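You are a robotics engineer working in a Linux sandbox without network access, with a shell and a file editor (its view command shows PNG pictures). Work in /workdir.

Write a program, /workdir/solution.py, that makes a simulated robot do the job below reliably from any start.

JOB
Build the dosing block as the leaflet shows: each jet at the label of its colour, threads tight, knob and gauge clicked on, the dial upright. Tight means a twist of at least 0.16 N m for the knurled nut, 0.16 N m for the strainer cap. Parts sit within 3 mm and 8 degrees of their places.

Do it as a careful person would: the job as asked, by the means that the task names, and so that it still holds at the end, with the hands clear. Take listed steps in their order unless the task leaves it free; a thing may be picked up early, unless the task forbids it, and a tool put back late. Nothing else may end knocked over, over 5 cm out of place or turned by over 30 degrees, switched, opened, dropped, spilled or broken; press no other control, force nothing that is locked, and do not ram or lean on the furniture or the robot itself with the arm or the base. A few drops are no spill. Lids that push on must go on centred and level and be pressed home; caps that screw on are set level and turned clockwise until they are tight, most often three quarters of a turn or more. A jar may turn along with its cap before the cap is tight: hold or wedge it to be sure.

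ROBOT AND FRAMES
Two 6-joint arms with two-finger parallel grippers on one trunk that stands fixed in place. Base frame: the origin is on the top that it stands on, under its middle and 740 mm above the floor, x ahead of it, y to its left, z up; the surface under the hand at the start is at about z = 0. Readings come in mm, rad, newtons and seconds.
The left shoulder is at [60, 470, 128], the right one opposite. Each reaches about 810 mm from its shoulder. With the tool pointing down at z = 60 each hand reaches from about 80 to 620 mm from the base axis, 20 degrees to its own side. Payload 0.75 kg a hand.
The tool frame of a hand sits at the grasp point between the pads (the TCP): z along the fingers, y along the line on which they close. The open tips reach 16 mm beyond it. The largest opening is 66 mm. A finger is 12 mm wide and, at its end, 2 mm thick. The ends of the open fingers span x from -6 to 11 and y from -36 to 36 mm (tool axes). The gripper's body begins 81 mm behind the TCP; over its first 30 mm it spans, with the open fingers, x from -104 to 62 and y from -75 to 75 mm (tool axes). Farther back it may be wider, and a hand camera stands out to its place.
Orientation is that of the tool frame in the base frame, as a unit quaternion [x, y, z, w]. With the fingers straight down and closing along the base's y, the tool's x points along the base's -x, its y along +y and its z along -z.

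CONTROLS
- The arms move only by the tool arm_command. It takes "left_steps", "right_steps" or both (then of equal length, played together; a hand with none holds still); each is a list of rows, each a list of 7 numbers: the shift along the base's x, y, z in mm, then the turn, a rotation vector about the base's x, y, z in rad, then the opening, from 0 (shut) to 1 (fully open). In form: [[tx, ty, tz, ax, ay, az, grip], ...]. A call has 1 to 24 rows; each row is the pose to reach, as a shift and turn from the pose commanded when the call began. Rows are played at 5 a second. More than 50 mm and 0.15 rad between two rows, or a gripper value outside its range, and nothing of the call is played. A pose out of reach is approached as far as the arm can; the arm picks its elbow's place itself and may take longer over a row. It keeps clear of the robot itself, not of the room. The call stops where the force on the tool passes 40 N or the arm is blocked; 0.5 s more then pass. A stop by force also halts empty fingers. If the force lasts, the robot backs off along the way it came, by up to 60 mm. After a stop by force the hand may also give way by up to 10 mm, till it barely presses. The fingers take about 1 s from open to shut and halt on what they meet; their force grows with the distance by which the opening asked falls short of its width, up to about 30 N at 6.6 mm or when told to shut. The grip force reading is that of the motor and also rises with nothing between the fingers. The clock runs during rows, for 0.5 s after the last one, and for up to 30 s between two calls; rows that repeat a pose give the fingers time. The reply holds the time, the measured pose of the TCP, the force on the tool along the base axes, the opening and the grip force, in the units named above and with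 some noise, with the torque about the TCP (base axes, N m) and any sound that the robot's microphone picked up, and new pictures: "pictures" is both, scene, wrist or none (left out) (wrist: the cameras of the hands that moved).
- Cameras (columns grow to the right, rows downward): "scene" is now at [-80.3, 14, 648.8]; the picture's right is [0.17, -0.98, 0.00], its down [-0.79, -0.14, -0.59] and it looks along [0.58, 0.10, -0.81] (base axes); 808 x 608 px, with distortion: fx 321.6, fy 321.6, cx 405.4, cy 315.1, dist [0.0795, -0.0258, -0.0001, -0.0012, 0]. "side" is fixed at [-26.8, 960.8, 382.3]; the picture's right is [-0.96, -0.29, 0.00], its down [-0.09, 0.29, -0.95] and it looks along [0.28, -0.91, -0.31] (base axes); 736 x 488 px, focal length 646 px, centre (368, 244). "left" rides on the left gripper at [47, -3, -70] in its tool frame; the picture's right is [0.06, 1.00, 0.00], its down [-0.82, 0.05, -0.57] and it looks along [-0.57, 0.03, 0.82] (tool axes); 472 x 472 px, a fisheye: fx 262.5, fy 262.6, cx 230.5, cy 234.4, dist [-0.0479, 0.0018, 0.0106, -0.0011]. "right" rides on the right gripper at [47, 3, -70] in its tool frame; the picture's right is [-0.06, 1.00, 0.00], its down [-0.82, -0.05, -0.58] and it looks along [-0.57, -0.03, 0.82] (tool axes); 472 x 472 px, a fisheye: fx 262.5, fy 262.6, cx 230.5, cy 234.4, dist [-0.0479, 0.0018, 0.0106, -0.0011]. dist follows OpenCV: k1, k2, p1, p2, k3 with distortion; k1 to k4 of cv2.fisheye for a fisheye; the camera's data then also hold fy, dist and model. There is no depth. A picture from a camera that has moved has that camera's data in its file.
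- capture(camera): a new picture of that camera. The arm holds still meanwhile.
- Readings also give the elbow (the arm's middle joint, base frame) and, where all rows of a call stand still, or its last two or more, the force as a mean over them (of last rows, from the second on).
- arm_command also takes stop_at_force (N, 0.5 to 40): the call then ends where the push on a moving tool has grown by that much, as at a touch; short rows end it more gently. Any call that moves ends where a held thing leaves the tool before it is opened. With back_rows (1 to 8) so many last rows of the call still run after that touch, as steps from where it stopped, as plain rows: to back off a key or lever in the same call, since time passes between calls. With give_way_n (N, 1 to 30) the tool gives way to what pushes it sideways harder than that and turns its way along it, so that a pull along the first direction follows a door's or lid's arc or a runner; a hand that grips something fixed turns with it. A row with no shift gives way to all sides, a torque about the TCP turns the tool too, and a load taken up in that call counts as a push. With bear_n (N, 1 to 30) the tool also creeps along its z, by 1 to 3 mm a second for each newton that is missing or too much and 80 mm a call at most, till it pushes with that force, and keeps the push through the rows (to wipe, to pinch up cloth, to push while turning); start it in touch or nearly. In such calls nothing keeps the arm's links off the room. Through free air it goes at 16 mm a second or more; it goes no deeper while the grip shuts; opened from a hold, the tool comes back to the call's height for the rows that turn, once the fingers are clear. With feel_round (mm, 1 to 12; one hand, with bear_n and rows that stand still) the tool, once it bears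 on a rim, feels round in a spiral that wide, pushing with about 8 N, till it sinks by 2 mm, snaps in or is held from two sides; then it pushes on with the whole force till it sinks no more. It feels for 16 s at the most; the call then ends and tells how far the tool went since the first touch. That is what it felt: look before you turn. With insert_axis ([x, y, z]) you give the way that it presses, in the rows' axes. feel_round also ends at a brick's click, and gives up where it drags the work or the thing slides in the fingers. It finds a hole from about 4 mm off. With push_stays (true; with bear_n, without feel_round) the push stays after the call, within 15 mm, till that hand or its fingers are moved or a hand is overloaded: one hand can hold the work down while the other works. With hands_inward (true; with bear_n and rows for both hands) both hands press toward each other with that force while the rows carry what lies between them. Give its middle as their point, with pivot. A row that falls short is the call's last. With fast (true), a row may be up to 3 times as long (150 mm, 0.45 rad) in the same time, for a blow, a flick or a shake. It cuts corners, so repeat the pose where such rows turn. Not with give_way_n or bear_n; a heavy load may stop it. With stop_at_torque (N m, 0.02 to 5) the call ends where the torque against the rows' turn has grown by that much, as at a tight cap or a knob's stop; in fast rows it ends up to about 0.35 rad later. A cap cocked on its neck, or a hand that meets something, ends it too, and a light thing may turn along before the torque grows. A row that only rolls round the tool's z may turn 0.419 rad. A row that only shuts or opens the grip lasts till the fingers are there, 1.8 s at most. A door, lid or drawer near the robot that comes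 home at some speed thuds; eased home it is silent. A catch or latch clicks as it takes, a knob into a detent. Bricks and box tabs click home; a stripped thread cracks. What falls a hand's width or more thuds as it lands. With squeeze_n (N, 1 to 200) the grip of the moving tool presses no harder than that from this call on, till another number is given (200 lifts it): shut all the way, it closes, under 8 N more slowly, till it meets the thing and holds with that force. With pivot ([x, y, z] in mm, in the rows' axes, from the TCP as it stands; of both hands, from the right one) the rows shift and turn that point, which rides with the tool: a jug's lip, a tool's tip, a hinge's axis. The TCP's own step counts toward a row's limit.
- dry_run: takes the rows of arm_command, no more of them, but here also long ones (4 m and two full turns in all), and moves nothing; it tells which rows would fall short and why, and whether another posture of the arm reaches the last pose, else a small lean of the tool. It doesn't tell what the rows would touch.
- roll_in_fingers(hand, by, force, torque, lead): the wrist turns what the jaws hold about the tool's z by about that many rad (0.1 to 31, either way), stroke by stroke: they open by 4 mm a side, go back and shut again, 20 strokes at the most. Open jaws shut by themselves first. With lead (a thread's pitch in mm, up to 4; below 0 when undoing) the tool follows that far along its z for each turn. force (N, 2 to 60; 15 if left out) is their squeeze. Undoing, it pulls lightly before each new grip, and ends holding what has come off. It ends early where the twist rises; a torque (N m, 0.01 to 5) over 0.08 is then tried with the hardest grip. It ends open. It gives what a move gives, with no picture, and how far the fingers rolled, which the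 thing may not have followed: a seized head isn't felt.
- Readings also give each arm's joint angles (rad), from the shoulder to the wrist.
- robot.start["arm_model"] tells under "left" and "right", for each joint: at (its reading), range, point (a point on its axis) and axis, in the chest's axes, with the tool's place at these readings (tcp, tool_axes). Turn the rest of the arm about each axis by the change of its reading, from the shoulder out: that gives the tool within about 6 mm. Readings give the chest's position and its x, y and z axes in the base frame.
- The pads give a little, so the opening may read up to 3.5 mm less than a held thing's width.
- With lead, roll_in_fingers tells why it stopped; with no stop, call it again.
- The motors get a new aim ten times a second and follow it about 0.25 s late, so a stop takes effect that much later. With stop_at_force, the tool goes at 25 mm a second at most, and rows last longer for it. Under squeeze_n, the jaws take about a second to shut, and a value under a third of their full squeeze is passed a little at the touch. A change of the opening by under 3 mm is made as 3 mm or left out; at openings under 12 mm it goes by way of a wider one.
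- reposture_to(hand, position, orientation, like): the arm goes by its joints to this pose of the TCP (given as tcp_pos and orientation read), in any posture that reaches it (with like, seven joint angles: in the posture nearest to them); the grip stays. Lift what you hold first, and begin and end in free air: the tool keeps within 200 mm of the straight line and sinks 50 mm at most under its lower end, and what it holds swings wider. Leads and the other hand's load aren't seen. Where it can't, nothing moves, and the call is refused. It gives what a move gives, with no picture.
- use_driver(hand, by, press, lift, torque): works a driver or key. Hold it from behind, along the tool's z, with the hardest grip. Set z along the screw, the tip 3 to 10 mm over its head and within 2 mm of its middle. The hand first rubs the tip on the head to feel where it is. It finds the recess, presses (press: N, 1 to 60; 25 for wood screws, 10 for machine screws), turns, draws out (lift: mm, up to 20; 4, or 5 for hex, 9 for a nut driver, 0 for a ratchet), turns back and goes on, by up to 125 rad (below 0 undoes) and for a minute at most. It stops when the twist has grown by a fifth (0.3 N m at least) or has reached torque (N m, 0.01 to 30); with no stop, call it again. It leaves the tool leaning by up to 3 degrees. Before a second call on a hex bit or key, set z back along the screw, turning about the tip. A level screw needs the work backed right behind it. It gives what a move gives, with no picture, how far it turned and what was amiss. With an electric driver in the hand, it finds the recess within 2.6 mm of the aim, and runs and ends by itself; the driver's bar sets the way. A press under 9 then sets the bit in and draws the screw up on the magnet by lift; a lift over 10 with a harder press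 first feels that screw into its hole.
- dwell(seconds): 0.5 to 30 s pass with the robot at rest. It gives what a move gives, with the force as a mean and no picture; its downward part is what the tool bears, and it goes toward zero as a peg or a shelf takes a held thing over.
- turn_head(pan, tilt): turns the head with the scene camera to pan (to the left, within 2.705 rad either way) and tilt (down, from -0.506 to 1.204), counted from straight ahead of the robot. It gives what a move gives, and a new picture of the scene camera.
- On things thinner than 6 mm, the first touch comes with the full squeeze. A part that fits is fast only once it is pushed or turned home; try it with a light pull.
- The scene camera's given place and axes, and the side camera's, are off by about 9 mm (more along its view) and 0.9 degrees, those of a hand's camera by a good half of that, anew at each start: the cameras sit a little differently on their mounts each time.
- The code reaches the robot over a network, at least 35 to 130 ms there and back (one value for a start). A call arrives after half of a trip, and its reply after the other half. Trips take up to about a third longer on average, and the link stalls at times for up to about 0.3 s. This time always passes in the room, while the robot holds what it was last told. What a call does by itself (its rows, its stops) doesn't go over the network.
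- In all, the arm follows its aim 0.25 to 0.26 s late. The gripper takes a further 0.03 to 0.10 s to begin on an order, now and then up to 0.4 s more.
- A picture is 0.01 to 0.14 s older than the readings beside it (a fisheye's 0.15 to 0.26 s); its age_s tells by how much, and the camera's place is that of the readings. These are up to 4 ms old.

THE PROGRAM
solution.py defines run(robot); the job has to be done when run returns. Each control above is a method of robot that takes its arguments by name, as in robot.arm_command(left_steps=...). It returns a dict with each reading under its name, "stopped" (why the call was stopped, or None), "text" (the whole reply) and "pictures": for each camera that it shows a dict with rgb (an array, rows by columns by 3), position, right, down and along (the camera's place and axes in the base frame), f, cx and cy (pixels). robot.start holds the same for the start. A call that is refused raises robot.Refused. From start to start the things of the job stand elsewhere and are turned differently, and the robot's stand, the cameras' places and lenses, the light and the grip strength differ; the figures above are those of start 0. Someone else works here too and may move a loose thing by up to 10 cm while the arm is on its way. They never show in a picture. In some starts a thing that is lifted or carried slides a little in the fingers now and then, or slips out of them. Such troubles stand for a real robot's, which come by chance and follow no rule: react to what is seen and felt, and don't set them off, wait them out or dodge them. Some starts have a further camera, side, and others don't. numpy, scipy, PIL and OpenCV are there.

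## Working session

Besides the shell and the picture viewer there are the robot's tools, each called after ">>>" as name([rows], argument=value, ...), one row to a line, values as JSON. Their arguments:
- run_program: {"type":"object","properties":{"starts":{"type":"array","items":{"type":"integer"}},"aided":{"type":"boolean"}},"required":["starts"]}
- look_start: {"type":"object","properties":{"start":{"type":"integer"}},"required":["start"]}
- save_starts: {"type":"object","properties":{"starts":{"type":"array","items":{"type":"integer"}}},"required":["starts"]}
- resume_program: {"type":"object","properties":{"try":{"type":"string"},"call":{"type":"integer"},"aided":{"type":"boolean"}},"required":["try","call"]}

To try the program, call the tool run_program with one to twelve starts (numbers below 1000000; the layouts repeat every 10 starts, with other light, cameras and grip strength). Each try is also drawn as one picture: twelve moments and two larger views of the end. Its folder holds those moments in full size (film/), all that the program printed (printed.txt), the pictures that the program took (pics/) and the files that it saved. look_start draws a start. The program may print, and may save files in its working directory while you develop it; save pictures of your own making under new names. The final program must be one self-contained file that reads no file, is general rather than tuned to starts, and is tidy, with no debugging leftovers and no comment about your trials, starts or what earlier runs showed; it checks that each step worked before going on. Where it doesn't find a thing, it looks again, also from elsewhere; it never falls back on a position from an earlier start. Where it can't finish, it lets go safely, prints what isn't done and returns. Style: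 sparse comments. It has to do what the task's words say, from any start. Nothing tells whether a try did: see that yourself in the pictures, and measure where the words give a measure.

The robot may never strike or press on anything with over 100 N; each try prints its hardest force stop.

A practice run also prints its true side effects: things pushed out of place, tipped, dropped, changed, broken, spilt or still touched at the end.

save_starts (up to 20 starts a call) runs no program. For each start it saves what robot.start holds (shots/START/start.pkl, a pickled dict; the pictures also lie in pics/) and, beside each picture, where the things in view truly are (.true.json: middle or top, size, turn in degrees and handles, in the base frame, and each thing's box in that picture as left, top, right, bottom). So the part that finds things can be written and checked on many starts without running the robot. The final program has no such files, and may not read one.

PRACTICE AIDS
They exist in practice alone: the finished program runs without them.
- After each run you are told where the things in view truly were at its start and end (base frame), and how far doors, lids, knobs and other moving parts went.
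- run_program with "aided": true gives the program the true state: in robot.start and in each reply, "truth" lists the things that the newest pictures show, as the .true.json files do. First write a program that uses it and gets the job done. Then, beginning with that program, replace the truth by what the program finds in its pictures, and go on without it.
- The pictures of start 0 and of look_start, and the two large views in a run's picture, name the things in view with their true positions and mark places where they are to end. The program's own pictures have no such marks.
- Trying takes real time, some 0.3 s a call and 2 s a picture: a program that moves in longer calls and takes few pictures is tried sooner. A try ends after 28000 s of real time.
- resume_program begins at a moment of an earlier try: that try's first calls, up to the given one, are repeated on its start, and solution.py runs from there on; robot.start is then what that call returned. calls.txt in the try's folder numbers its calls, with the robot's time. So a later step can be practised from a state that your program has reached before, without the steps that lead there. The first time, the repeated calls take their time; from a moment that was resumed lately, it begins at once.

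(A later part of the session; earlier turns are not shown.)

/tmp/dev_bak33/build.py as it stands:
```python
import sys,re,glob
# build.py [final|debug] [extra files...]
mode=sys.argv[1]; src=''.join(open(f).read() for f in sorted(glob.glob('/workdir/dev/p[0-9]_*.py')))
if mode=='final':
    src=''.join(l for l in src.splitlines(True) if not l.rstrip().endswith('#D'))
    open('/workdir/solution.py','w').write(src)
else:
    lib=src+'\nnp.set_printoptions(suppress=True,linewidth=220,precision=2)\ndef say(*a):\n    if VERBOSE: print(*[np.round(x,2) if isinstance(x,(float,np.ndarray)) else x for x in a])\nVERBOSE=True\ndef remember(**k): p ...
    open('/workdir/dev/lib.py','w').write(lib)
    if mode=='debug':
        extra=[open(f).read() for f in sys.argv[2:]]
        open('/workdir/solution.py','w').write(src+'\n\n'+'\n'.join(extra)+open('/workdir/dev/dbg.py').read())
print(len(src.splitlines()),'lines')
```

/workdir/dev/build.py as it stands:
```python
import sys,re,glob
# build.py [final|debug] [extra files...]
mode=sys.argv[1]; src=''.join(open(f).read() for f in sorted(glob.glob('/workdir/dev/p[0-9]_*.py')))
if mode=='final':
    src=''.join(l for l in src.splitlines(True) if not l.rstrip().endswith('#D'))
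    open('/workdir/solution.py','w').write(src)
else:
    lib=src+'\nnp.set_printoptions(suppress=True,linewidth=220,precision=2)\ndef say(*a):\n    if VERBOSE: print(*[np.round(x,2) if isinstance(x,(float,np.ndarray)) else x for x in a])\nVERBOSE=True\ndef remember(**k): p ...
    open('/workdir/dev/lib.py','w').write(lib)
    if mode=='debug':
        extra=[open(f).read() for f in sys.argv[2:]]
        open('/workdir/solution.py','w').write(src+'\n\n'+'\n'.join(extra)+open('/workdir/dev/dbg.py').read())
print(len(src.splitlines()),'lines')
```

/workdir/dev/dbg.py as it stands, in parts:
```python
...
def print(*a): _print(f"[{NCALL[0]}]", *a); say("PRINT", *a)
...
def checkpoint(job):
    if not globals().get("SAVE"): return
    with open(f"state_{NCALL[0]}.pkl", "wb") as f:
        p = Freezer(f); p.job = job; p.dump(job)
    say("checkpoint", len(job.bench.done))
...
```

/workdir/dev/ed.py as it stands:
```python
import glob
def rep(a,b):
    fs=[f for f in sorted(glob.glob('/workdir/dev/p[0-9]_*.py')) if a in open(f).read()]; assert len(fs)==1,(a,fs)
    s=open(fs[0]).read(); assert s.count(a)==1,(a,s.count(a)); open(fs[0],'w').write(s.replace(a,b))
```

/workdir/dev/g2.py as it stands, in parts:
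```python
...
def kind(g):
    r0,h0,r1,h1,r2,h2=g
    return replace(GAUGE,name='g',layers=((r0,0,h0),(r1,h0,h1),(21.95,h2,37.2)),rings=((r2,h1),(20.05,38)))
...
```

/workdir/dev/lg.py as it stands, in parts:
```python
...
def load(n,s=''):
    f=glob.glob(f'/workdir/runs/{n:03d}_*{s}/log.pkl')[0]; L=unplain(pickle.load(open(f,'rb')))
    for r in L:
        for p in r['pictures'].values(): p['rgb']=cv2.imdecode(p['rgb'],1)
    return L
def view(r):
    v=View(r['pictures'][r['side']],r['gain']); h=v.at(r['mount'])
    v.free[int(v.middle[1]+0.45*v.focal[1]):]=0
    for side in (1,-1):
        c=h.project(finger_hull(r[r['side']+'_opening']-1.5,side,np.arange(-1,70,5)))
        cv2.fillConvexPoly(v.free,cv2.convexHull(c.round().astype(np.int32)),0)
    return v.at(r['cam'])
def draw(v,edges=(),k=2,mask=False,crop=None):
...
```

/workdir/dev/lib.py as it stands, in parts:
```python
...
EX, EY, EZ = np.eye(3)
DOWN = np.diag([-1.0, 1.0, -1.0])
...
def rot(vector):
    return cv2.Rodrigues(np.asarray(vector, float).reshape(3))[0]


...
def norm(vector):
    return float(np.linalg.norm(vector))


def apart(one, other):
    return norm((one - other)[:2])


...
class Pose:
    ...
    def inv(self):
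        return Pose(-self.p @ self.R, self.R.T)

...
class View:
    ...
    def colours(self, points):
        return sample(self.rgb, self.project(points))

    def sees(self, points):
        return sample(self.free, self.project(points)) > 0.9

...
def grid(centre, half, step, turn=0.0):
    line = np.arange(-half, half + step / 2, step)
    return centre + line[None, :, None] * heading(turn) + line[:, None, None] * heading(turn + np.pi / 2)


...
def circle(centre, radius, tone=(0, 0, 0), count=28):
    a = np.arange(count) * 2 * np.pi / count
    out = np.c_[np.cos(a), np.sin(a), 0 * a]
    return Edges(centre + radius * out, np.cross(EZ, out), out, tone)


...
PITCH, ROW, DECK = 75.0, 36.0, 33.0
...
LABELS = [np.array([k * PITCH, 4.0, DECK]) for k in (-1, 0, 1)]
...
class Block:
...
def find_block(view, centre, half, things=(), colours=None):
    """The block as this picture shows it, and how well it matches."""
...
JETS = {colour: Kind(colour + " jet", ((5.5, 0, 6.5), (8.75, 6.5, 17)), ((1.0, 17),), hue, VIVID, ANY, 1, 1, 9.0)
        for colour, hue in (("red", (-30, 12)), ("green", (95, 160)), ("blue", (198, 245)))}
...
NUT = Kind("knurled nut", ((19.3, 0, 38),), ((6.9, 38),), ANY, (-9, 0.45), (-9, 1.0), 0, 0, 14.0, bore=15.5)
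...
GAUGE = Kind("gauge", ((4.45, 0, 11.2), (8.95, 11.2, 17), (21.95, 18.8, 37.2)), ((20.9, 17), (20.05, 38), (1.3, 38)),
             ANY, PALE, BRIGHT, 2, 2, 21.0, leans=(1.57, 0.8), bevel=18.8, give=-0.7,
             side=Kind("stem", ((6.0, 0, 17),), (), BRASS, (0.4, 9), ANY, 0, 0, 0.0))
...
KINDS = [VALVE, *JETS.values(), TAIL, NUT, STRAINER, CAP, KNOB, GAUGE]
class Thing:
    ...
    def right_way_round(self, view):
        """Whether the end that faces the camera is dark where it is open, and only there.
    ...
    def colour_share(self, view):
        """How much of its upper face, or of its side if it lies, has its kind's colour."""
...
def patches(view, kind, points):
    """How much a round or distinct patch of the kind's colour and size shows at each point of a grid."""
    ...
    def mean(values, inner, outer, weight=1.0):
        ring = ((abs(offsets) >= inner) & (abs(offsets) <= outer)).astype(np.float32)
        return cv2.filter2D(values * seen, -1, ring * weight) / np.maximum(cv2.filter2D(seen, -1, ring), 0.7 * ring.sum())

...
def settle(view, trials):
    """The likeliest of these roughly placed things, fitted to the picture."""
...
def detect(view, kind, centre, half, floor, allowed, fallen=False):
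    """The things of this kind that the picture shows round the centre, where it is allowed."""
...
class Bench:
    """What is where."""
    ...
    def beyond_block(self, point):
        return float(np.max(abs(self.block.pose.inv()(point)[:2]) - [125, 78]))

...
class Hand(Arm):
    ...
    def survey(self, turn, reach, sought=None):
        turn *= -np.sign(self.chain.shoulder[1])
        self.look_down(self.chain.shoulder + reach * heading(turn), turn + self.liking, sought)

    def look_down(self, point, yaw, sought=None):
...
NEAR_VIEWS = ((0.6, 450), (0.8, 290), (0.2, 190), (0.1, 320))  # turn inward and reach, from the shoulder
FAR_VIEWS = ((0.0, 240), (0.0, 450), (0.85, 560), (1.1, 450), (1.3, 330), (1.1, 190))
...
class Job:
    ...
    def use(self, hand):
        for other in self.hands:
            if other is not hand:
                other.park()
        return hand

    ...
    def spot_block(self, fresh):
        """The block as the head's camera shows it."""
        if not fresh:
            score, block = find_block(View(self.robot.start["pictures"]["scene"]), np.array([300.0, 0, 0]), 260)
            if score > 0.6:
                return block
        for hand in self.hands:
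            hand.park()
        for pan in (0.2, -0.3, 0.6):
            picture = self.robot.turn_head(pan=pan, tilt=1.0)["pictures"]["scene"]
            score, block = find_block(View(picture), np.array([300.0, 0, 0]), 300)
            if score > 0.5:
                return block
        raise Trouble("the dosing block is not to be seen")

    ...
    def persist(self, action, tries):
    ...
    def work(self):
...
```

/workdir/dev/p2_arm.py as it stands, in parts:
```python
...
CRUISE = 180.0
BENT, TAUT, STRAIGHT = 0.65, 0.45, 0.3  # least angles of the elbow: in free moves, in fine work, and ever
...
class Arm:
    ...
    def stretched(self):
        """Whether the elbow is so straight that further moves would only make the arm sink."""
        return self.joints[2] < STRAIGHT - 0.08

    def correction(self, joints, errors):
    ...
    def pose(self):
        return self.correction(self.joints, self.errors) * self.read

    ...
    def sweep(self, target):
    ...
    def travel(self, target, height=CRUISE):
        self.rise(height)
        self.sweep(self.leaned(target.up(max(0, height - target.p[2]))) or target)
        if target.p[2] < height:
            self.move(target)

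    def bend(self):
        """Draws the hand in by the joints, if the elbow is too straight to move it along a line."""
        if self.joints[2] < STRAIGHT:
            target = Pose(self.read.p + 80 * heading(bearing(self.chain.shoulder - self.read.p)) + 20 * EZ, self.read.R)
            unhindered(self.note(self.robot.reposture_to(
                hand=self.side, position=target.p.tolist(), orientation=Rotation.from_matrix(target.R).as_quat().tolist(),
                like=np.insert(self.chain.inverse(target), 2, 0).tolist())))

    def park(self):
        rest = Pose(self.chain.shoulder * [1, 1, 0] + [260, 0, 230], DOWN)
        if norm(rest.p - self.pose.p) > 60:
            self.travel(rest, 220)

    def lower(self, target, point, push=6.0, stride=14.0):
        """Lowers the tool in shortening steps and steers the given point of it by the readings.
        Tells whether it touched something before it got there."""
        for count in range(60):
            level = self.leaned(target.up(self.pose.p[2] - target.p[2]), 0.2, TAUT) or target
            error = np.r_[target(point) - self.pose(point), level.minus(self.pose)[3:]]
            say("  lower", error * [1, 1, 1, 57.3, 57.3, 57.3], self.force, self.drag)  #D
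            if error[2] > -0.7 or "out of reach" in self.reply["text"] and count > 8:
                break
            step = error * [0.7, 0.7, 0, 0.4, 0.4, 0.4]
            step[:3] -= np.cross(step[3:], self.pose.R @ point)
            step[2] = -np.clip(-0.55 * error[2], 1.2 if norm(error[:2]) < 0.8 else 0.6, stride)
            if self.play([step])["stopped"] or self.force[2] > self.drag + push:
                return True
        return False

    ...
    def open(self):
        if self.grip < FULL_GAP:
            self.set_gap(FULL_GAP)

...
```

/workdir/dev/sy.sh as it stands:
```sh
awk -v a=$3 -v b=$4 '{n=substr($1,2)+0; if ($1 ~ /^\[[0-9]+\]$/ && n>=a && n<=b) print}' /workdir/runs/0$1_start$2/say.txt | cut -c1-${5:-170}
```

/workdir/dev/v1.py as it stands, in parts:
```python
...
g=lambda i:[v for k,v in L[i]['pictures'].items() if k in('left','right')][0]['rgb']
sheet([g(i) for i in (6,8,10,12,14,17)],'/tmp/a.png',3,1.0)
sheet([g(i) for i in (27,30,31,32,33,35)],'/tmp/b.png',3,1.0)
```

```bash
cd /workdir/dev; python - <<'E'
from ed import rep
s=open('p2_arm.py').read(); a=s.index('    def bend(self):'); b=s.index('    def lower(self')
rep(s[a:b],'''    def park(self):
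        """Goes to rest. A straight elbow goes by the joints alone, or it might bend the wrong way."""
        rest = Pose(self.chain.shoulder * [1, 1, 0] + [260, 0, 230], DOWN)
        if self.joints[2] < STRAIGHT and self.pose.p[2] > CRUISE:
            self.sweep(rest)
        elif norm(rest.p - self.pose.p) > 60:
            self.travel(rest, 220)

''')
rep('''        for hand in self.hands:
            hand.bend()
        block = self.spot_block(fresh)
''','''        for hand in self.hands:
            hand.park()
        block = self.spot_block(fresh)
''')
rep('''                return block
        for hand in self.hands:
            hand.park()
        for pan''','''                return block
        for pan''')
rep('''        """Whether the elbow is so straight that further moves would only make the arm sink."""
        return self.joints[2] < STRAIGHT - 0.08
''','''        """Whether the elbow is so straight that further moves would make the arm sink onto the work."""
        return self.joints[2] < STRAIGHT - 0.08 and self.pose.p[2] < CRUISE
''')
E
sh sy.sh 52 2032 30 80 420 | grep "observed\|loose"; sh sy.sh 52 2032 240 269 250 | grep -v "lower\|held"; cat lg.py
```

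```text
[51]  observed [('knurled nut', 396, -246, 27, 0.88, 0.0), ('knurled nut', 397, -178, 27, 0.88, 0.0), ('knurled nut', 399, -108, 23, 0.86, 0.0), ('mesh strainer', 322, -114, 23, 0.84, 0.0), ('strainer cap', 313, -203, 28, 0.79, 0.0)]
[53]  observed [('strainer cap', 316, -206, 27, 0.89, 0.0), ('knurled nut', 403, -178, 21, 0.84, 0.0), ('flow knob', 253, -158, 16, 0.8, 0.0), ('knurled nut', 402, -247, 20, 0.74, 0.0), ('mesh strainer', 329, -111, 23, 0.6, 0.0)]
[55]  observed []
[57]  observed [('knurled nut', 402, -240, 23, 0.84, 0.0)]
[57] loose [('hose tail', 164, 345, 1), ('hose tail', 177, 240, 1), ('green jet', 326, 286, 1), ('red jet', 327, 349, 1), ('hose tail', 298, 393, 3), ('check valve', 402, 286, 4), ('check valve', 402, 349, 6), ('check valve', 403, 411, 8), ('knurled nut', 399, -108, 4), ('strainer cap', 316, -206, 5), ('knurled nut', 403, -178, 2), ('flow knob', 253, -158, 6), ('mesh strainer', 329, -111, 3), ('knurled nut', 402, -24
[62]  observed [('green jet', 327, 288, 14, 0.96, 0.0), ('check valve', 402, 349, 20, 0.8, 0.0), ('check valve', 401, 287, 20, 0.78, 0.0)]
[241]  observed [('blue jet', 319, 96, 44, 0.62, 1.7), ('blue jet', 305, 92, 42, 0.56, 1.8)]
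[242] seen blue jet [317.22 104.35  45.14] 95.79 0.58 16.69
[244]  observed [('blue jet', 307, 91, 40, 0.57, 1.8), ('blue jet', 324, 94, 34, 0.56, 1.7)]
[245] seen blue jet [326.1   86.    34.12] 95.17 0.49 16.49
[245] in the way blue jet
[247]  observed []
[247] inspect failed True
[249]  observed [('blue jet', 307, 93, 38, 0.58, 1.6)]
[250] seen blue jet [298.13  93.24  37.01] 90.83 0.52 170.91
[252]  observed []
[252] inspect failed True
[255]  observed [('red jet', 328, 350, 10, 0.95, 0.0), ('hose tail', 177, 240, 23, 0.81, 0.0), ('hose tail', 298, 394, 23, 0.73, 0.0), ('blue jet', 302, 94, 42, 0.58, 1.6)]
[258]  observed [('blue jet', 307, 92, 43, 0.67, 1.8), ('blue jet', 289, 86, 40, 0.56, 1.7), ('blue jet', 324, 95, 35, 0.55, 1.6)]
[259] seen blue jet [309.67  84.12  45.27] 105.31 0.57 20.45
[259] in the way blue jet
[264]  observed []
[264] inspect failed True
[269]  observed [('blue jet', 323, 95, 35, 0.58, 1.6)]
import pickle,glob,numpy as np,cv2,sys
from lib import *
from cam import sheet
def unplain(x):
    if isinstance(x,tuple) and len(x)==3 and isinstance(x[0],str) and x[0]=='Pose': return Pose(x[1],x[2])
    if isinstance(x,dict): return {k:unplain(v) for k,v in x.items()}
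    if isinstance(x,list): return [unplain(v) for v in x]
    return x
def load(n,s=''):
    f=glob.glob(f'/workdir/runs/{n:03d}_*{s}/log.pkl')[0]; L=unplain(pickle.load(open(f,'rb')))
    for r in L:
        for p in r['pictures'].values(): p['rgb']=cv2.imdecode(p['rgb'],1)
    return L
def view(r):
    v=View(r['pictures'][r['side']],r['gain']); h=v.at(r['mount'])
    v.free[int(v.middle[1]+0.45*v.focal[1]):]=0
    for side in (1,-1):
        c=h.project(finger_hull(r[r['side']+'_opening']-1.5,side,np.arange(-1,70,5)))
        cv2.fillConvexPoly(v.free,cv2.convexHull(c.round().astype(np.int32)),0)
    return v.at(r['cam'])
def draw(v,edges=(),k=2,mask=False,crop=None):
    im=cv2.resize(v.rgb.clip(0,255).astype('u1'),None,fx=k,fy=k,interpolation=cv2.INTER_CUBIC)
    if mask:
        m=cv2.resize(v.free,None,fx=k,fy=k)<.5; im[m]=im[m]*.7+[60,0,60]
    for i,e in enumerate(edges):
        P=e.points if hasattr(e,'points') else e
        for u in v.project(P): cv2.circle(im,tuple(int(x) for x in ((u+.5)*k-.5).round()),1,[(255,0,255),(0,255,255),(255,0,0),(0,255,0)][i%4],-1)
    if crop is not None:
        c,h=crop; u=(v.project(c)*k).astype(int); h*=k; im=np.pad(im,((h,h),(h,h),(0,0)))[max(u[1],0):max(u[1],0)+2*h,max(u[0],0):max(u[0],0)+2*h]
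    return im
class Rb:
    def __init__(s,st): s.start=st
```

```bash
cd /workdir/dev; sh sy.sh 52 2032 0 30 400 | grep "observed"; cat > xb.py <<'E'
SAVE=True
def run(robot):
    job=Job(robot); job.persist(job.prepare,4); checkpoint(job)
    print([t.kind.name for t in job.bench.loose])
    h=job.hands[0]
    for turn,reach in NEAR_VIEWS+FAR_VIEWS[2:4]: h.survey(turn,reach) if 0 else None
    job.use(h)
    for yaw,p in ((0,(300,90)),(2,(330,100)),(-1.5,(270,120)),(-1,(330,200))): h.look_down(np.array(p),yaw-1,JETS['blue'])
E
python build.py debug xb.py
```

```text
[22]  observed [('check valve', 403, 348, 19, 0.84, 0.0), ('check valve', 402, 286, 21, 0.78, 0.0)]
[24]  observed [('green jet', 328, 287, 8, 0.98, 0.0), ('red jet', 328, 350, 10, 0.96, 0.0), ('hose tail', 177, 240, 23, 0.81, 0.0), ('check valve', 404, 411, 17, 0.81, 0.0), ('check valve', 403, 348, 18, 0.72, 0.0), ('hose tail', 299, 394, 23, 0.72, 0.0)]
[26]  observed [('red jet', 329, 348, 10, 0.94, 0.0), ('hose tail', 164, 346, 22, 0.86, 0.0), ('hose tail', 299, 392, 23, 0.8, 0.0), ('hose tail', 177, 241, 22, 0.77, 0.0), ('check valve', 404, 348, 16, 0.72, 0.0), ('check valve', 405, 410, 17, 0.7, 0.0)]
[28]  observed [('green jet', 326, 286, 10, 0.96, 0.0), ('red jet', 327, 349, 10, 0.96, 0.0), ('hose tail', 298, 393, 25, 0.86, 0.0), ('check valve', 402, 286, 17, 0.84, 0.0), ('check valve', 403, 349, 19, 0.63, 0.0), ('check valve', 403, 411, 21, 0.6, 0.0)]
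1931 lines
```

>>> run_program(starts=[2032], aided=true)

```text
start 2032: the program ran to its end; ended at 152 s after 69 calls; force stops 0; side effects: none; picture: runs/054_start2032/film.png
truly, at the start (base frame, mm): dosing block middle [307.0, 100.0, 30.0], turned -163.0 degrees; check valve middle [405.0, 417.0, 17.0], turned -90.0 degrees; green jet middle [330.0, 293.0, 13.0], turned -90.0 degrees; hose tail middle [300.0, 398.0, 26.0], turned -173.0 degrees; check valve middle [405.0, 355.0, 17.0], turned -90.0 degrees; blue jet middle [276.0, 487.0, 9.0], turned -107.0 degrees; hose tail middle [182.0, 244.0, 22.0], turned -142.0 degrees; check valve middle [405.0, 293.0, 17.0], turned -90.0 degrees; red jet middle [330.0, 355.0, 13.0], turned -90.0 degrees; hose tail middle [167.0, 348.0, 22.0], turned 13.0 degrees; mesh strainer middle [330.0, -115.0, 24.0], turned -90.0 degrees; knurled nut middle [405.0, -107.0, 23.0], turned -90.0 degrees; knurled nut middle [405.0, -175.0, 23.0], turned -90.0 degrees; knurled nut middle [405.0, -243.0, 23.0], turned -90.0 degrees; strainer cap middle [322.0, -202.0, 26.0], turned -104.0 degrees; flow knob middle [259.0, -155.0, 15.0], turned 25.0 degrees
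truly, at the end (base frame, mm): dosing block middle [307.0, 100.0, 30.0], turned -163.0 degrees; check valve middle [405.0, 417.0, 17.0], turned -90.0 degrees; green jet middle [330.0, 293.0, 13.0], turned -90.0 degrees; hose tail middle [300.0, 398.0, 26.0], turned -173.0 degrees; check valve middle [405.0, 355.0, 17.0], turned -90.0 degrees; blue jet middle [276.0, 487.0, 9.0], turned -107.0 degrees; hose tail middle [182.0, 244.0, 22.0], turned -142.0 degrees; check valve middle [405.0, 293.0, 17.0], turned -90.0 degrees; red jet middle [330.0, 355.0, 13.0], turned -90.0 degrees; hose tail middle [167.0, 348.0, 22.0], turned 13.0 degrees; mesh strainer middle [330.0, -115.0, 24.0], turned -90.0 degrees; knurled nut middle [405.0, -107.0, 23.0], turned -90.0 degrees; knurled nut middle [405.0, -175.0, 23.0], turned -90.0 degrees; knurled nut middle [405.0, -243.0, 23.0], turned -90.0 degrees; strainer cap middle [322.0, -202.0, 26.0], turned -104.0 degrees; flow knob middle [259.0, -155.0, 15.0], turned 25.0 degrees
[58] ['blue jet', 'hose tail', 'hose tail', 'green jet', 'red jet', 'check valve', 'hose tail', 'check valve', 'check valve', 'knurled nut', 'mesh strainer', 'strainer cap', 'knurled nut', 'flow knob', 'knurled nut']
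[69] calls 69 real 109 cpu 34 sim 152.0
```

```bash
cd /workdir/dev; sh sy.sh 54 2032 0 70 330 | grep "observed" | sed 's/, 0.0)/)/g' | cut -c1-260; python - <<'E'
from lg import *
L=[r for r in load(54,'2032') if r['pictures'] and 'side' in r]
t=[]
for r in L:
    if 20<r['n']<30 or r['n']>58:
        v=view(r); im=draw(v,[circle(np.array([276,487,9.]),16)],k=1,mask=True)[20:400,30:440].copy(); cv2.putText(im,str(r['n']),(5,20),0,.7,(255,0,0),2); t.append(im)
cv2.imwrite('/tmp/a.png',np.vstack([np.hstack(t[:4]),np.hstack(t[4:8])])[...,::-1])
E
```

```text
(no output)
```

View /tmp/a.png

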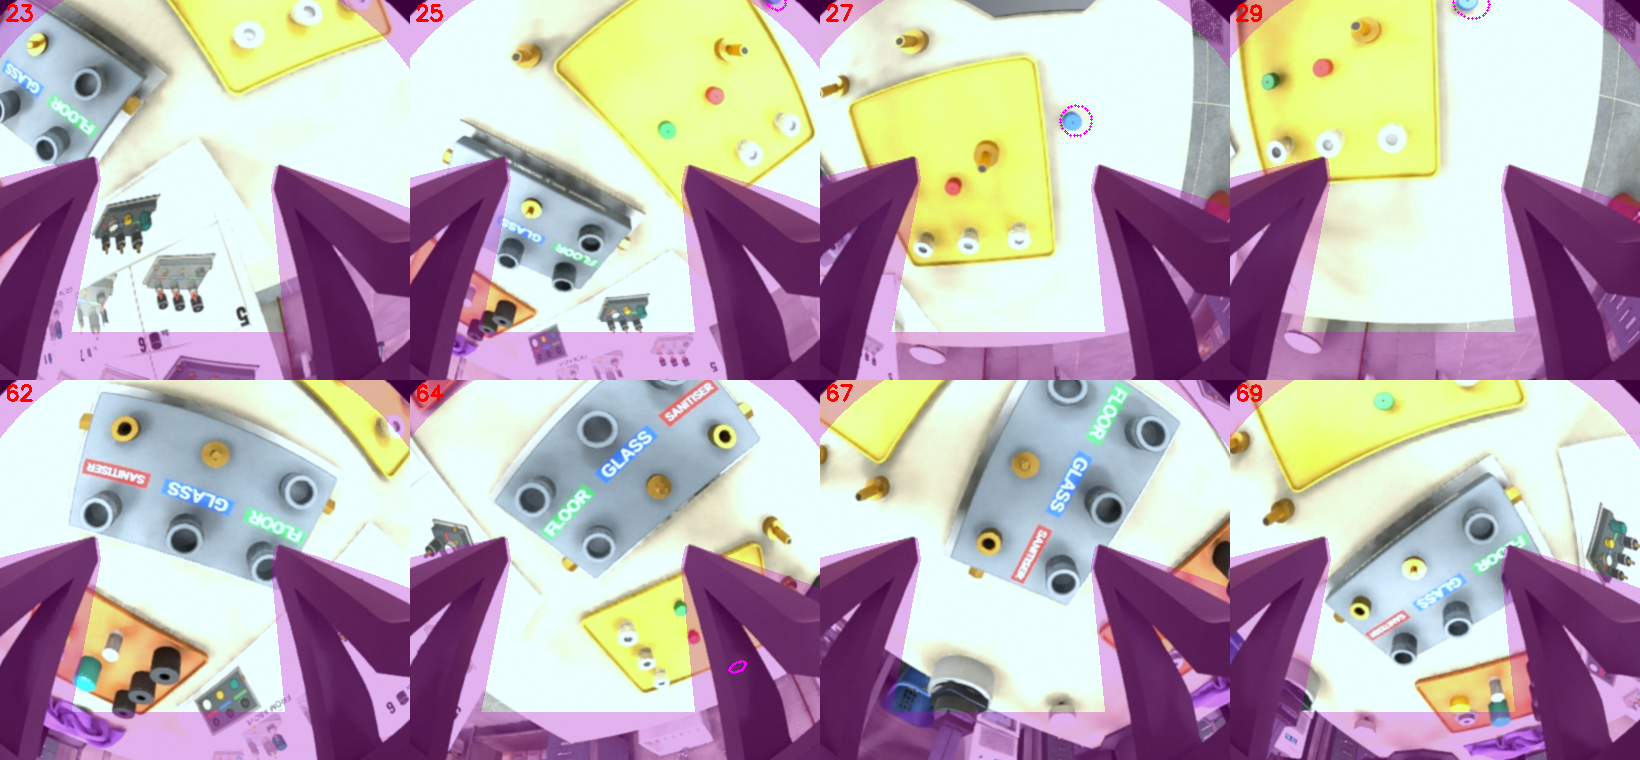

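```bash
cd /workdir/dev; export OMP_NUM_THREADS=1; grep -h "observed" ../runs/054_start2032/say.txt | tail -4 | cut -c1-250; python - <<'E'
from lg import *
import lib
L=[r for r in load(54,'2032') if r['pictures'] and 'side' in r]
for r in L:
    if not 20<r['n']<30: continue
    v=view(r); print(r['n'],'gain',r['gain'],'level',v.level)
    for k,p in ((JETS['blue'],(274,481)),(JETS['green'],(327,288)),(JETS['red'],(328,350))):
        t,=settle(v,[Thing(k,Pose([*p,2]))])
        pts=t.pose(circle(17*EZ,6.8).points); rgb=np.median(v.colours(pts),0)
        hsv=cv2.cvtColor(rgb.clip(0,235).reshape(1,1,3),cv2.COLOR_RGB2HSV).ravel()
        g=grid(np.r_[t.pose.p[:2],19],40,1.5)
        print('  ',k.name,'score',round(t.score,2),'rgb',rgb.round(),'hsv',hsv,'share',round(t.colour_share(v),2),'patch',patches(v,k,g).max().round(2),t.right_way_round(v),v.sees(pts).mean())
E
```

```text
23 gain [0.93 1.01 1.07] level 225.58578491210938
   blue jet score 0.0 rgb [0. 0. 0.] hsv [0. 0. 0.] share 0.0 patch 0.0 True 0.0
   green jet score 0.28 rgb [0. 0. 0.] hsv [0. 0. 0.] share 0.0 patch 0.0 True 0.07142857142857142
   red jet score 0.0 rgb [0. 0. 0.] hsv [0. 0. 0.] share 0.0 patch 0.0 True 0.0
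25 gain [0.93 1.01 1.07] level 218.41064453125
   blue jet score 0.0 rgb [117. 193. 261.] hsv [201.38   0.5  235.  ] share 0.0 patch 0.0 True 0.0
   green jet score 0.98 rgb [129. 253. 165.] hsv [140.26   0.45 235.  ] share 1.0 patch 1.35 True 1.0
   red jet score 0.96 rgb [233. 150. 139.] hsv [  6.51   0.4  233.09] share 0.62 patch 0.88 True 1.0
27 gain [0.93 1.01 1.07] level 209.49615478515625
   blue jet score 0.98 rgb [119. 193. 265.] hsv [201.91   0.49 235.  ] share 1.0 patch 1.18 True 1.0
   green jet score 0.0 rgb [63. 61. 54.] hsv [51.35  0.13 62.61] share 0.0 patch 0.0 True 0.0
   red jet score 0.96 rgb [231. 112.  96.] hsv [  7.18   0.58 230.71] share 0.67 patch 0.94 True 1.0
29 gain [0.93 1.01 1.07] level 211.78439331054688
   blue jet score 0.95 rgb [170. 233. 269.] hsv [182.11   0.28 235.  ] share 0.0 patch 0.38 True 1.0
   green jet score 0.98 rgb [137. 219. 150.] hsv [129.24   0.37 218.53] share 0.96 patch 1.19 True 1.0
   red jet score 0.96 rgb [234. 129. 117.] hsv [  6.41   0.5  233.8 ] share 0.88 patch 0.99 True 1.0
```

```bash
cd /workdir/dev; python - <<'E'
from ed import rep
rep('("blue", (198, 245))','("blue", (188, 245))')
rep('''        self.hints = []   # kinds, and where one of them was lost
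''','''        self.hints = []   # kinds, and where one of them was lost
        self.scarce = []  # kinds that a whole search did not find
''')
rep('''    def observe(self, view, centre, half, sought=None):
''','''    def mimicked(self, thing, view):
        """Whether the block itself may look like that: its ports like a nut, a label like a jet of that colour."""
        eye, middle = self.block.pose.inv()([view.pose.p, thing.middle])
        behind = eye + (middle - eye) * (DECK - eye[2]) / (middle[2] - eye[2])
        return thing.kind is NUT or thing.kind not in self.scarce and any(
            thing.kind is JETS[colour] and np.all(abs(behind - label) < [38, 14, 1])
            for colour, label in zip(self.block.colours, LABELS))

    def observe(self, view, centre, half, sought=None):
''')
rep('''                      if thing.score > 0.7 or sought is not NUT]''','''                      if thing.score > 0.72 or not self.mimicked(thing, view)]''')
rep('''        self.bench.misses.clear()

    def take''','''        self.bench.misses.clear()
        self.bench.scarce.append(kind)

    def take''')
E
python build.py lib; ls -S ../runs/*/log.pkl | wc -l; ls -la ../runs/0[45]*/log.pkl | awk '{print $9,int($5/1e6)}' | sed 's#../runs/##; s#/log.pkl##' | tr '\n' ';'
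```

```text
1941 lines
80
040_start180 36;040_start181 38;040_start182 40;040_start183 36;040_start184 37;040_start186 37;040_start189 38;041_start61 31;041_start62 39;041_start63 34;041_start64 38;041_start66 36;041_start67 31;041_start68 36;042_start60 19;042_start63 26;042_start66 25;043_start65 2;052_start2004 36;052_start2036 37;052_start2049 33;052_start2056 36;052_start2073 36;052_start208 1;052_start2085 38;053_start208 1;054_start2032 12;
```

```bash
cd /workdir/dev; export OMP_NUM_THREADS=1 OPENBLAS_NUM_THREADS=1; cat > ph.py <<'E'
from lg import *
import lib; lib.VERBOSE=False
for a in sys.argv[1:]:
    n,s=a.split('_'); A=load(int(n),s); L=[r for r in A if r['pictures'] and 'side' in r]
    bp=next((r['block'] for r in A if 'block' in r),None) or Pose([305,97,0],rot(np.radians(-163+90+90+180)*EZ))
    if s=='2032':
        v=view(L[-4]); bp=find_block(v,np.array([305,97,0.]),60)[1].pose
    b=Bench(Block(bp,('green','blue','red')),[]); out=[]
    views=[r for r in L if 8<r['n']<60 and apart(r['cam'].p,bp.p)<150 and r['cam'].p[2]>200]
    views=L[-4:] if s=='2032' else views[:2]+views[-2:]
    for r in views:
        v=view(r)
        for k in KINDS:
            for t in detect(v,k,v.pose.p*[1,1,0],250,bp(DECK*EZ)[2],lambda p:b.beyond_block(p)<=-10,True):
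                out.append((k.name,r['n'],*bp.inv()(t.middle).round().astype(int).tolist(),round(t.score,2),round(t.pose.tilt,1),'kept' if t.score>0.72 or not b.mimicked(t,v) else 'rej'))
    best={}
    for o in sorted(out,key=lambda o:o[5]): best[(o[0],o[1],o[-1])]=o
    print(a,len(views),*best.values(),flush=True)
E
(timeout 560 python ph.py 54_2032 52_2004 52_2036 52_2049 40_180 40_183 > /tmp/p0.txt 2>&1 & timeout 560 python ph.py 52_2056 52_2073 52_2085 40_181 40_182 40_184 40_189 > /tmp/p1.txt 2>&1; wait); cat /tmp/p0.txt /tmp/p1.txt | sed "s/'//g" | cut -c1-700
```

```text
54_2032 4 (blue jet, 62, -20, 4, 41, 0.61, 1.5, rej) (green jet, 67, -52, 1, 41, 0.65, 1.7, rej) (blue jet, 67, -22, 5, 40, 0.65, 1.6, rej) (red jet, 64, 51, 7, 41, 0.6, 1.7, rej) (blue jet, 64, -19, 6, 41, 0.64, 3.1, rej) (green jet, 64, -91, 6, 40, 0.58, 3.1, rej) (blue jet, 69, -5, 3, 45, 0.69, 2.1, rej) (knurled nut, 69, -88, -51, 53, 0.63, 1.6, rej) (check valve, 64, 54, 13, 46, 0.66, 1.5, kept) (red jet, 62, 93, 1, 42, 0.65, 2.7, rej) (knurled nut, 64, -80, 44, 52, 0.69, 1.5, rej) (green jet, 69, -97, -3, 45, 0.68, 2.6, rej) (gauge, 67, 68, -36, 62, 0.71, 2.6, kept) (green jet, 62, -73, 2, 44, 0.78, 2.6, kept)
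52_2004 4 (green jet, 44, -94, 5, 43, 0.64, 1.7, rej) (red jet, 42, 87, 4, 41, 0.69, 1.6, rej) (green jet, 42, -80, 5, 40, 0.67, 0.0, rej) (red jet, 44, 80, 0, 41, 0.65, 1.5, rej) (red jet, 10, 91, 3, 40, 0.56, 1.7, rej) (blue jet, 12, -4, 8, 41, 0.55, 1.5, rej) (blue jet, 44, 12, 42, 41, 0.55, 1.5, kept) (red jet, 12, 83, 11, 41, 0.64, 1.6, rej) (blue jet, 42, 14, 6, 40, 0.65, 1.6, rej) (blue jet, 42, 87, 42, 43, 0.57, 1.5, kept) (green jet, 10, -89, 4, 42, 0.57, 1.8, rej) (blue jet, 44, -26, 5, 41, 0.64, 1.6, rej) (blue jet, 10, -23, 3, 39, 0.59, 1.7, rej) (knurled nut, 44, -93, 32, 53, 0.7, 1.6, rej) (green jet, 12, -92, 10, 42, 0.66, 1.1, rej) (gauge, 42, 67, -36, 60, 0.74, 2.6, kept)
52_2036 4 (red jet, 41, 69, 0, 39, 0.67, 1.6, rej) (blue jet, 43, -4, 9, 41, 0.65, 1.6, rej) (blue jet, 41, 18, 1, 42, 0.65, 1.6, rej) (blue jet, 9, -19, 5, 40, 0.65, 1.6, rej) (green jet, 41, -72, 8, 42, 0.63, 1.5, rej) (red jet, 9, 54, 0, 40, 0.57, 1.8, rej) (red jet, 43, 83, 1, 40, 0.66, 1.7, rej) (green jet, 43, -77, 5, 41, 0.59, 1.7, rej) (blue jet, 11, -4, 5, 41, 0.64, 1.6, rej) (knurled nut, 41, 83, 28, 56, 0.65, 1.6, rej) (red jet, 11, 96, 3, 46, 0.67, 2.1, rej) (gauge, 9, 72, -38, 62, 0.7, 2.7, kept) (gauge, 11, 77, -40, 63, 0.75, 2.8, kept) (gauge, 43, 79, -30, 61, 0.76, 2.8, kept)
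52_2049 4 (red jet, 43, 75, 4, 41, 0.68, 1.6, rej) (green jet, 10, -87, 8, 40, 0.59, 1.6, rej) (blue jet, 10, 4, 3, 42, 0.59, 1.5, rej) (blue jet, 12, 13, 9, 41, 0.55, 0.0, rej) (blue jet, 45, 8, 5, 41, 0.67, 1.7, rej) (red jet, 10, 50, 1, 40, 0.63, 1.6, rej) (green jet, 43, -65, 3, 39, 0.7, 3.1, rej) (blue jet, 43, -24, 3, 40, 0.65, 3.1, rej) (green jet, 45, -85, -1, 42, 0.58, 1.5, rej) (red jet, 12, 83, 10, 39, 0.72, 1.6, rej) (red jet, 45, 51, 7, 41, 0.69, 1.7, rej) (green jet, 12, -91, 6, 45, 0.63, 2.0, rej) (check valve, 45, 79, -5, 44, 0.63, 1.7, kept) (knurled nut, 45, -94, -41, 55, 0.68, 1.6, rej) (gauge, 43, 67, -21, 55, 0.66, 1.5, kept) (knurled nut, 43, 71, 25, 54, 0.67, 1.6, rej)
40_180 4 (red jet, 12, 95, -4, 42, 0.51, 0.0, rej) (green jet, 44, -78, 5, 41, 0.69, 1.6, rej) (green jet, 42, -83, 5, 43, 0.61, 1.6, rej) (red jet, 42, 52, 6, 41, 0.62, 1.6, rej) (blue jet, 42, 17, 1, 42, 0.64, 1.6, rej) (red jet, 44, 97, 7, 37, 0.63, 1.6, rej) (blue jet, 44, -5, 7, 41, 0.65, 1.6, rej) (blue jet, 10, -19, 4, 39, 0.57, 1.7, rej) (knurled nut, 42, 84, 29, 53, 0.71, 1.7, rej) (check valve, 44, 97, -1, 43, 0.63, 1.6, kept) (knurled nut, 44, 93, 41, 51, 0.69, 1.6, rej) (gauge, 44, 78, -32, 62, 0.76, 2.8, kept) (knurled nut, 42, 85, 30, 51, 0.77, 1.6, kept)
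40_183 4 (green jet, 9, -66, 1, 40, 0.6, 3.1, rej) (green jet, 45, -73, 5, 41, 0.63, 1.7, rej) (blue jet, 49, 26, 2, 41, 0.52, 0.0, rej) (red jet, 45, 94, 5, 43, 0.59, 1.7, rej) (blue jet, 45, -9, 3, 42, 0.65, 1.5, rej) (red jet, 11, 91, 6, 42, 0.6, 1.5, rej) (red jet, 49, 105, 4, 41, 0.55, 1.5, rej) (blue jet, 9, -18, 6, 41, 0.62, 1.6, rej) (green jet, 11, -89, 0, 43, 0.63, 1.5, rej) (blue jet, 11, 15, 6, 40, 0.6, 1.6, rej) (knurled nut, 49, 93, 22, 55, 0.72, 1.6, rej) (gauge, 9, 76, -35, 63, 0.69, 3.1, kept) (gauge, 49, 79, -38, 60, 0.73, 2.8, kept)
52_2056 4 (red jet, 42, 80, 7, 41, 0.69, 1.6, rej) (green jet, 44, -86, 4, 43, 0.6, 1.7, rej) (red jet, 44, 90, 1, 40, 0.68, 1.7, rej) (blue jet, 9, 17, 5, 40, 0.63, 1.7, rej) (blue jet, 11, -5, 5, 40, 0.61, 1.6, rej) (green jet, 42, -51, 7, 42, 0.57, 1.6, rej) (blue jet, 42, 18, 2, 41, 0.62, 1.6, rej) (blue jet, 44, -4, 10, 41, 0.61, 1.6, rej) (green jet, 9, -89, 1, 41, 0.57, 1.6, rej) (knurled nut, 42, 84, 29, 54, 0.65, 1.6, rej) (knurled nut, 44, 93, 33, 51, 0.65, 1.6, rej) (red jet, 11, 95, 3, 47, 0.68, 2.1, rej) (gauge, 11, 76, -39, 62, 0.72, 2.8, kept) (gauge, 9, 71, -37, 61, 0.77, 2.7, kept) (gauge, 44, 79, -30, 60, 0.76, 2.8, kept)
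52_2073 4 (green jet, 9, -65, 2, 41, 0.63, 3.1, rej) (green jet, 45, -50, 0, 41, 0.53, 0.0, rej) (red jet, 9, 54, 6, 41, 0.56, 1.6, rej) (blue jet, 9, -2, 3, 39, 0.63, 3.1, rej) (red jet, 11, 87, 7, 42, 0.68, 1.6, rej) (blue jet, 45, 23, 3, 42, 0.63, 1.6, rej) (red jet, 45, 53, 4, 43, 0.58, 1.6, rej) (knurled nut, 11, -86, -21, 53, 0.65, 1.6, rej) (knurled nut, 9, -66, -42, 52, 0.66, 1.6, rej) (gauge, 49, 79, -39, 61, 0.72, 2.8, kept) (knurled nut, 49, 92, 22, 56, 0.73, 1.6, kept) (red jet, 11, 87, 6, 40, 0.77, 1.6, kept)
52_2085 4 (green jet, 9, -85, 13, 42, 0.68, 1.5, rej) (blue jet, 9, 0, 8, 43, 0.68, 1.5, rej) (green jet, 11, -54, 0, 41, 0.59, 1.6, rej) (blue jet, 44, 17, 0, 43, 0.68, 1.6, rej) (blue jet, 11, -20, 5, 39, 0.68, 1.7, rej) (red jet, 44, 84, -1, 42, 0.69, 1.6, rej) (red jet, 46, 98, 2, 39, 0.66, 1.7, rej) (red jet, 9, 65, 8, 42, 0.59, 1.7, rej) (green jet, 44, -83, 2, 42, 0.56, 1.6, rej) (green jet, 46, -78, 2, 41, 0.61, 1.6, rej) (blue jet, 46, 20, 0, 42, 0.62, 1.6, rej) (red jet, 11, 53, -1, 40, 0.58, 1.7, rej) (knurled nut, 9, 87, 45, 55, 0.7, 1.6, rej) (knurled nut, 44, 85, 29, 53, 0.71, 1.6, rej) (knurled nut, 46, 93, 28, 54, 0.65, 1.6, rej) (knurled nut, 9, 87, 44, 54, 0.72, 1.7, kept) 
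40_181 4 (red jet, 10, 85, -1, 40, 0.66, 1.5, rej) (blue jet, 46, -9, 2, 39, 0.58, 1.5, rej) (blue jet, 10, -6, 4, 40, 0.57, 0.0, rej) (green jet, 12, -78, -1, 41, 0.55, 1.5, rej) (blue jet, 46, -15, 46, 41, 0.57, 1.6, kept) (green jet, 44, -66, -3, 41, 0.58, 1.5, rej) (green jet, 10, -91, 5, 41, 0.57, 1.5, rej) (blue jet, 12, -18, 3, 41, 0.6, 1.5, rej) (red jet, 12, 87, -1, 40, 0.59, 1.6, rej) (blue jet, 44, -82, -33, 42, 0.6, 1.4, kept) (red jet, 46, 104, 5, 40, 0.59, 1.5, rej) (red jet, 44, 95, 1, 45, 0.65, 2.0, rej) (gauge, 46, 79, -36, 63, 0.7, 2.9, kept) (gauge, 44, 74, -41, 60, 0.75, 2.7, kept)
40_182 4 (blue jet, 42, -19, 3, 40, 0.67, 0.0, rej) (green jet, 42, -56, 6, 41, 0.6, 1.6, rej) (blue jet, 44, -7, 7, 41, 0.6, 1.6, rej) (blue jet, 10, -83, 50, 44, 0.56, 1.7, kept) (blue jet, 10, -22, 5, 39, 0.59, 1.7, rej) (red jet, 42, 52, 4, 41, 0.69, 1.6, rej) (red jet, 44, 97, 5, 37, 0.69, 1.6, rej) (green jet, 44, -80, 0, 43, 0.65, 1.6, rej) (blue jet, 12, 17, 0, 44, 0.63, 2.0, rej) (knurled nut, 44, 92, 29, 49, 0.67, 1.6, rej) (green jet, 10, -52, 0, 40, 0.65, 1.8, rej) (red jet, 12, 56, -1, 45, 0.7, 2.0, rej) (knurled nut, 42, 83, 28, 51, 0.71, 1.7, rej) (gauge, 44, 79, -33, 63, 0.74, 2.8, kept) (red jet, 42, 52, 4, 41, 0.73, 1.6, kept)
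40_184 4 (blue jet, 10, 14, 3, 42, 0.62, 1.8, rej) (red jet, 12, 82, 14, 40, 0.51, 0.0, rej) (blue jet, 43, 14, 6, 42, 0.71, 1.6, rej) (red jet, 45, 52, 5, 41, 0.58, 1.6, rej) (red jet, 43, 86, 4, 42, 0.71, 1.6, rej) (blue jet, 12, 1, 12, 41, 0.6, 1.7, rej) (green jet, 43, -76, 3, 40, 0.59, 3.1, rej) (green jet, 10, -76, 10, 42, 0.57, 1.7, rej) (green jet, 45, -105, 3, 41, 0.59, 1.6, rej) (red jet, 10, 90, 8, 41, 0.58, 3.1, rej) (blue jet, 45, 9, 5, 41, 0.61, 1.8, rej) (green jet, 12, -55, 8, 44, 0.64, 2.7, rej) (knurled nut, 45, -93, 33, 53, 0.68, 1.6, rej) (gauge, 43, 67, -36, 59, 0.7, 2.7, kept)
40_189 4 (red jet, 43, 57, 4, 40, 0.69, 3.1, rej) (red jet, 45, 51, 0, 41, 0.68, 1.4, rej) (red jet, 10, 88, 2, 40, 0.59, 1.7, rej) (green jet, 10, -92, 9, 41, 0.68, 1.6, rej) (green jet, 43, -92, 6, 42, 0.56, 1.6, rej) (blue jet, 45, 9, 5, 41, 0.69, 1.7, rej) (blue jet, 43, 13, -1, 41, 0.7, 1.5, rej) (green jet, 45, -76, -1, 41, 0.58, 1.5, rej) (blue jet, 10, 20, 3, 41, 0.62, 1.7, rej) (red jet, 12, 85, 12, 41, 0.6, 1.6, rej) (green jet, 12, -91, 12, 42, 0.63, 1.1, rej) (knurled nut, 43, 72, 25, 53, 0.64, 1.6, rej) (gauge, 45, 92, -38, 50, 0.63, 0.7, kept) (gauge, 12, 81, -52, 48, 0.64, 0.9, kept) (knurled nut, 45, -94, -42, 55, 0.65, 1.6, rej)
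```

```bash
cd /workdir/dev; export OMP_NUM_THREADS=1 OPENBLAS_NUM_THREADS=1; cat > ph2.py <<'E'
from lg import *
import lib; lib.VERBOSE=False
mode=sys.argv[1]; out=[]
for a in sys.argv[2:]:
    n,s=a.split('_'); A=load(int(n),s); L=[r for r in A if r['pictures'] and 'side' in r]
    bp=next((r['block'] for r in A if 'block' in r),None)
    if mode=='false':
        b=Bench(Block(bp,('green','blue','red')),[])
        for r in [r for r in L if r['n']<50 and apart(r['cam'].p,bp.p)<150][::3]:
            v=view(r)
            for k in JETS.values():
                out+=[(t.score,t.colour_share(v)) for t in detect(v,k,v.pose.p*[1,1,0],250,bp(DECK*EZ)[2],lambda p:b.beyond_block(p)<=-10,True)]
    else:
        for r in L:
            for name,p in r.get('things',[]):
                k=[k for k in KINDS if k.name==name][0]
                if p.tilt>0.5 and r[r['side']+'_opening']>60 and (p.p[2]>30 or 'jet' in name):
                    v=view(r); t,=settle(v,[Thing(k,p)]); print(a,r['n'],name,t.middle.round(),round(t.score,2),round(t.colour_share(v),2),end=' | ')
if out:
    o=np.array(out); print(len(o),'score pct',np.percentile(o[:,0],[50,90,99,100]),'share pct',np.percentile(o[:,1],[10,50,75,90,97,100]))
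E
(timeout 400 python ph2.py false 52_2004 52_2036 52_2049 40_180 40_183 > /tmp/p0.txt 2>&1 & timeout 400 python ph2.py real 41_61 41_62 41_63 41_64 41_66 41_67 41_68 52_2085 > /tmp/p1.txt 2>&1; wait); cat /tmp/p0.txt /tmp/p1.txt | cut -c1-3500
```

```text
264 score pct [0.59 0.65 0.69 0.73] share pct [0.49 0.69 0.9  0.97 1.   1.  ]
```

```bash
cd /workdir/dev; export OMP_NUM_THREADS=1; cat /tmp/p1.txt | head -c 600; grep -h "seen " ../runs/04[123]_*/say.txt ../runs/03[0-9]_*/say.txt | python -c "
import sys,re,collections,numpy as np
on=collections.defaultdict(list);off=collections.defaultdict(list)
for l in sys.stdin:
    m=re.match(r'\[\d+\] seen (.*?) \[(.*?)\] (\S+) (\S+)',l)
    if not m: continue
    p=[float(x) for x in m[2].split()]; t,s=float(m[3]),float(m[4]); n=m[1].split()[-1]
    if t>25: (on if p[2]>(46 if n in('gauge','nut','cap') else 32) else off)[n].append(s)
for n in off: print(n,'table',len(off[n]),np.percentile(off[n],[10,50,90]).round(2),'block',len(on[n]),np.sort(on[n])[::max(1,len(on[n])//12)].round(2))
"
```

```text
jet table 89 [0.74 0.8  0.88] block 32 [0.48 0.49 0.51 0.53 0.54 0.56 0.56 0.58 0.59 0.6  0.62 0.63 0.65 0.66
 0.66 0.69]
valve table 25 [0.66 0.73 0.79] block 10 [0.65 0.71 0.72 0.72 0.73 0.74 0.76 0.79 0.81 0.9 ]
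cap table 29 [0.65 0.78 0.9 ] block 1 [0.95]
nut table 37 [0.62 0.69 0.85] block 1 [0.57]
strainer table 93 [0.6  0.74 0.88] block 31 [0.72 0.74 0.76 0.78 0.81 0.81 0.82 0.83 0.84 0.85 0.86 0.86 0.87 0.87
 0.9  0.94]
tail table 38 [0.72 0.79 0.85] block 6 [0.66 0.7  0.76 0.8  0.81 0.83]
knob table 28 [0.67 0.81 0.96] block 0 []
gauge table 1 [0.95 0.95 0.95] block 0 []
```

```bash
cd /workdir/dev; python - <<'E'
from ed import rep
s=open('p4_job.py').read(); a=s.index('    def mimicked(self'); b=s.index('    def observe(self')
rep(s[a:b],'''    def least_score(self, kind):
        """How clearly a thing has to show on the block, whose labels, ports and socket look like some kinds."""
        return (0.8 if kind in (NUT, GAUGE, *JETS.values()) else 0.68) - 0.08 * self.scarce.count(kind)

''')
rep('if thing.score > 0.72 or not self.mimicked(thing, view)]','if thing.score > self.least_score(sought)]')
rep("# kinds that a whole search did not find","# kinds, once for each search that found none")
E
cat xt.py; cat xn.py
```

```text
SAVE=True
LOUD=1
NAMES=globals().get('NAMES',['gauge']*5)
def work(self):
    self.persist(self.prepare,4); b=self.bench
    rng=np.random.default_rng(int(abs(b.block.pose.p[0])*1000))
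    names=NAMES(rng) if callable(NAMES) else NAMES
    for name in names:
        step=[s for s in self.steps if name in s.kind.name][0]; fitter=self.fitter_for(step)
        def get(attempt):
            for o in self.hands: o.liking=1.3*((attempt+1)%3-1)
            if fitter.load and attempt%2==0 and attempt: fitter.put_down(fitter)
            self.fetch(fitter,step)
            if step.kind is GAUGE and self.spin_for(fitter,step,fitter.load.pose)[1] is None:
                fitter.put_down(fitter); raise Trouble('regrip')
            fitter.rise(120); fitter.see_load()
            if fitter.load.score<0.45 or askew(fitter.load.pose)>0.2: fitter.put_down(fitter); raise Trouble('shifted')
        state={'n':0}; pick0=Hand.pick
        def pick(h,thing,tool):
            pick0(h,thing,tool); Hand.pick=pick0
            far=rng.random()<0.25
            p=h.pose.up(rng.uniform(0,60))
            if far:
                h.rise(CRUISE); goal=b.block.pose.p if h is fitter else np.array([200,0,0]); t=rng.uniform(0.3,1)
                p=Pose([*((1-t)*h.pose.p+t*goal)[:2],CRUISE],h.pose.R)
            for _ in range(20):
                t=Pose(p.p,rot(heading(rng.uniform(0,6.3))*rng.uniform(0.1,0.7))@p.R)
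                if h.solve(t) is not None and b.clearance(t,66)>15: h.move(t); break
            state['n']=NCALL[0]; print('DROP',thing.kind.name,h.pose.p.round())
            h.set_gap(66); h.set_gap(0); self.recover(); checkpoint(self)
            import dataclasses
            for t in b.loose:
                if t.kind is step.kind: t.kind=dataclasses.replace(t.kind); HIDE.append((step.kind,t))
            raise Trouble('slipped')
        Hand.pick=pick
        try:
            self.persist(get,5); print('RECOVERED',name,NCALL[0]-state['n']); fitter.put_down(fitter)
        except Trouble:
            print('LOST',name); self.persist(self.withdraw,3)
            if name=='gauge': break
        Hand.pick=pick0
        for k,t in HIDE: t.kind=k
        HIDE.clear()
    self.persist(self.withdraw,3)
Job.work=work
HIDE=[]
_detect=detect
def detect(view,kind,centre,half,floor,allowed,fallen=False):
    ok=lambda p: not any(k is kind and apart(t.middle,p)<kind.radius+4 for k,t in HIDE)
    return [t for t in _detect(view,kind,centre,half,floor,lambda p:allowed(p) and ok(p),fallen) if ok(t.middle)]
NAMES=lambda rng:[str(n) for n in rng.permutation(['valve',str(rng.choice(['red','green','blue'])),'tail','nut','mesh','cap','knob'])]
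```

```bash
cd /workdir/dev; python build.py debug xs.py
```

```text
1937 lines
```

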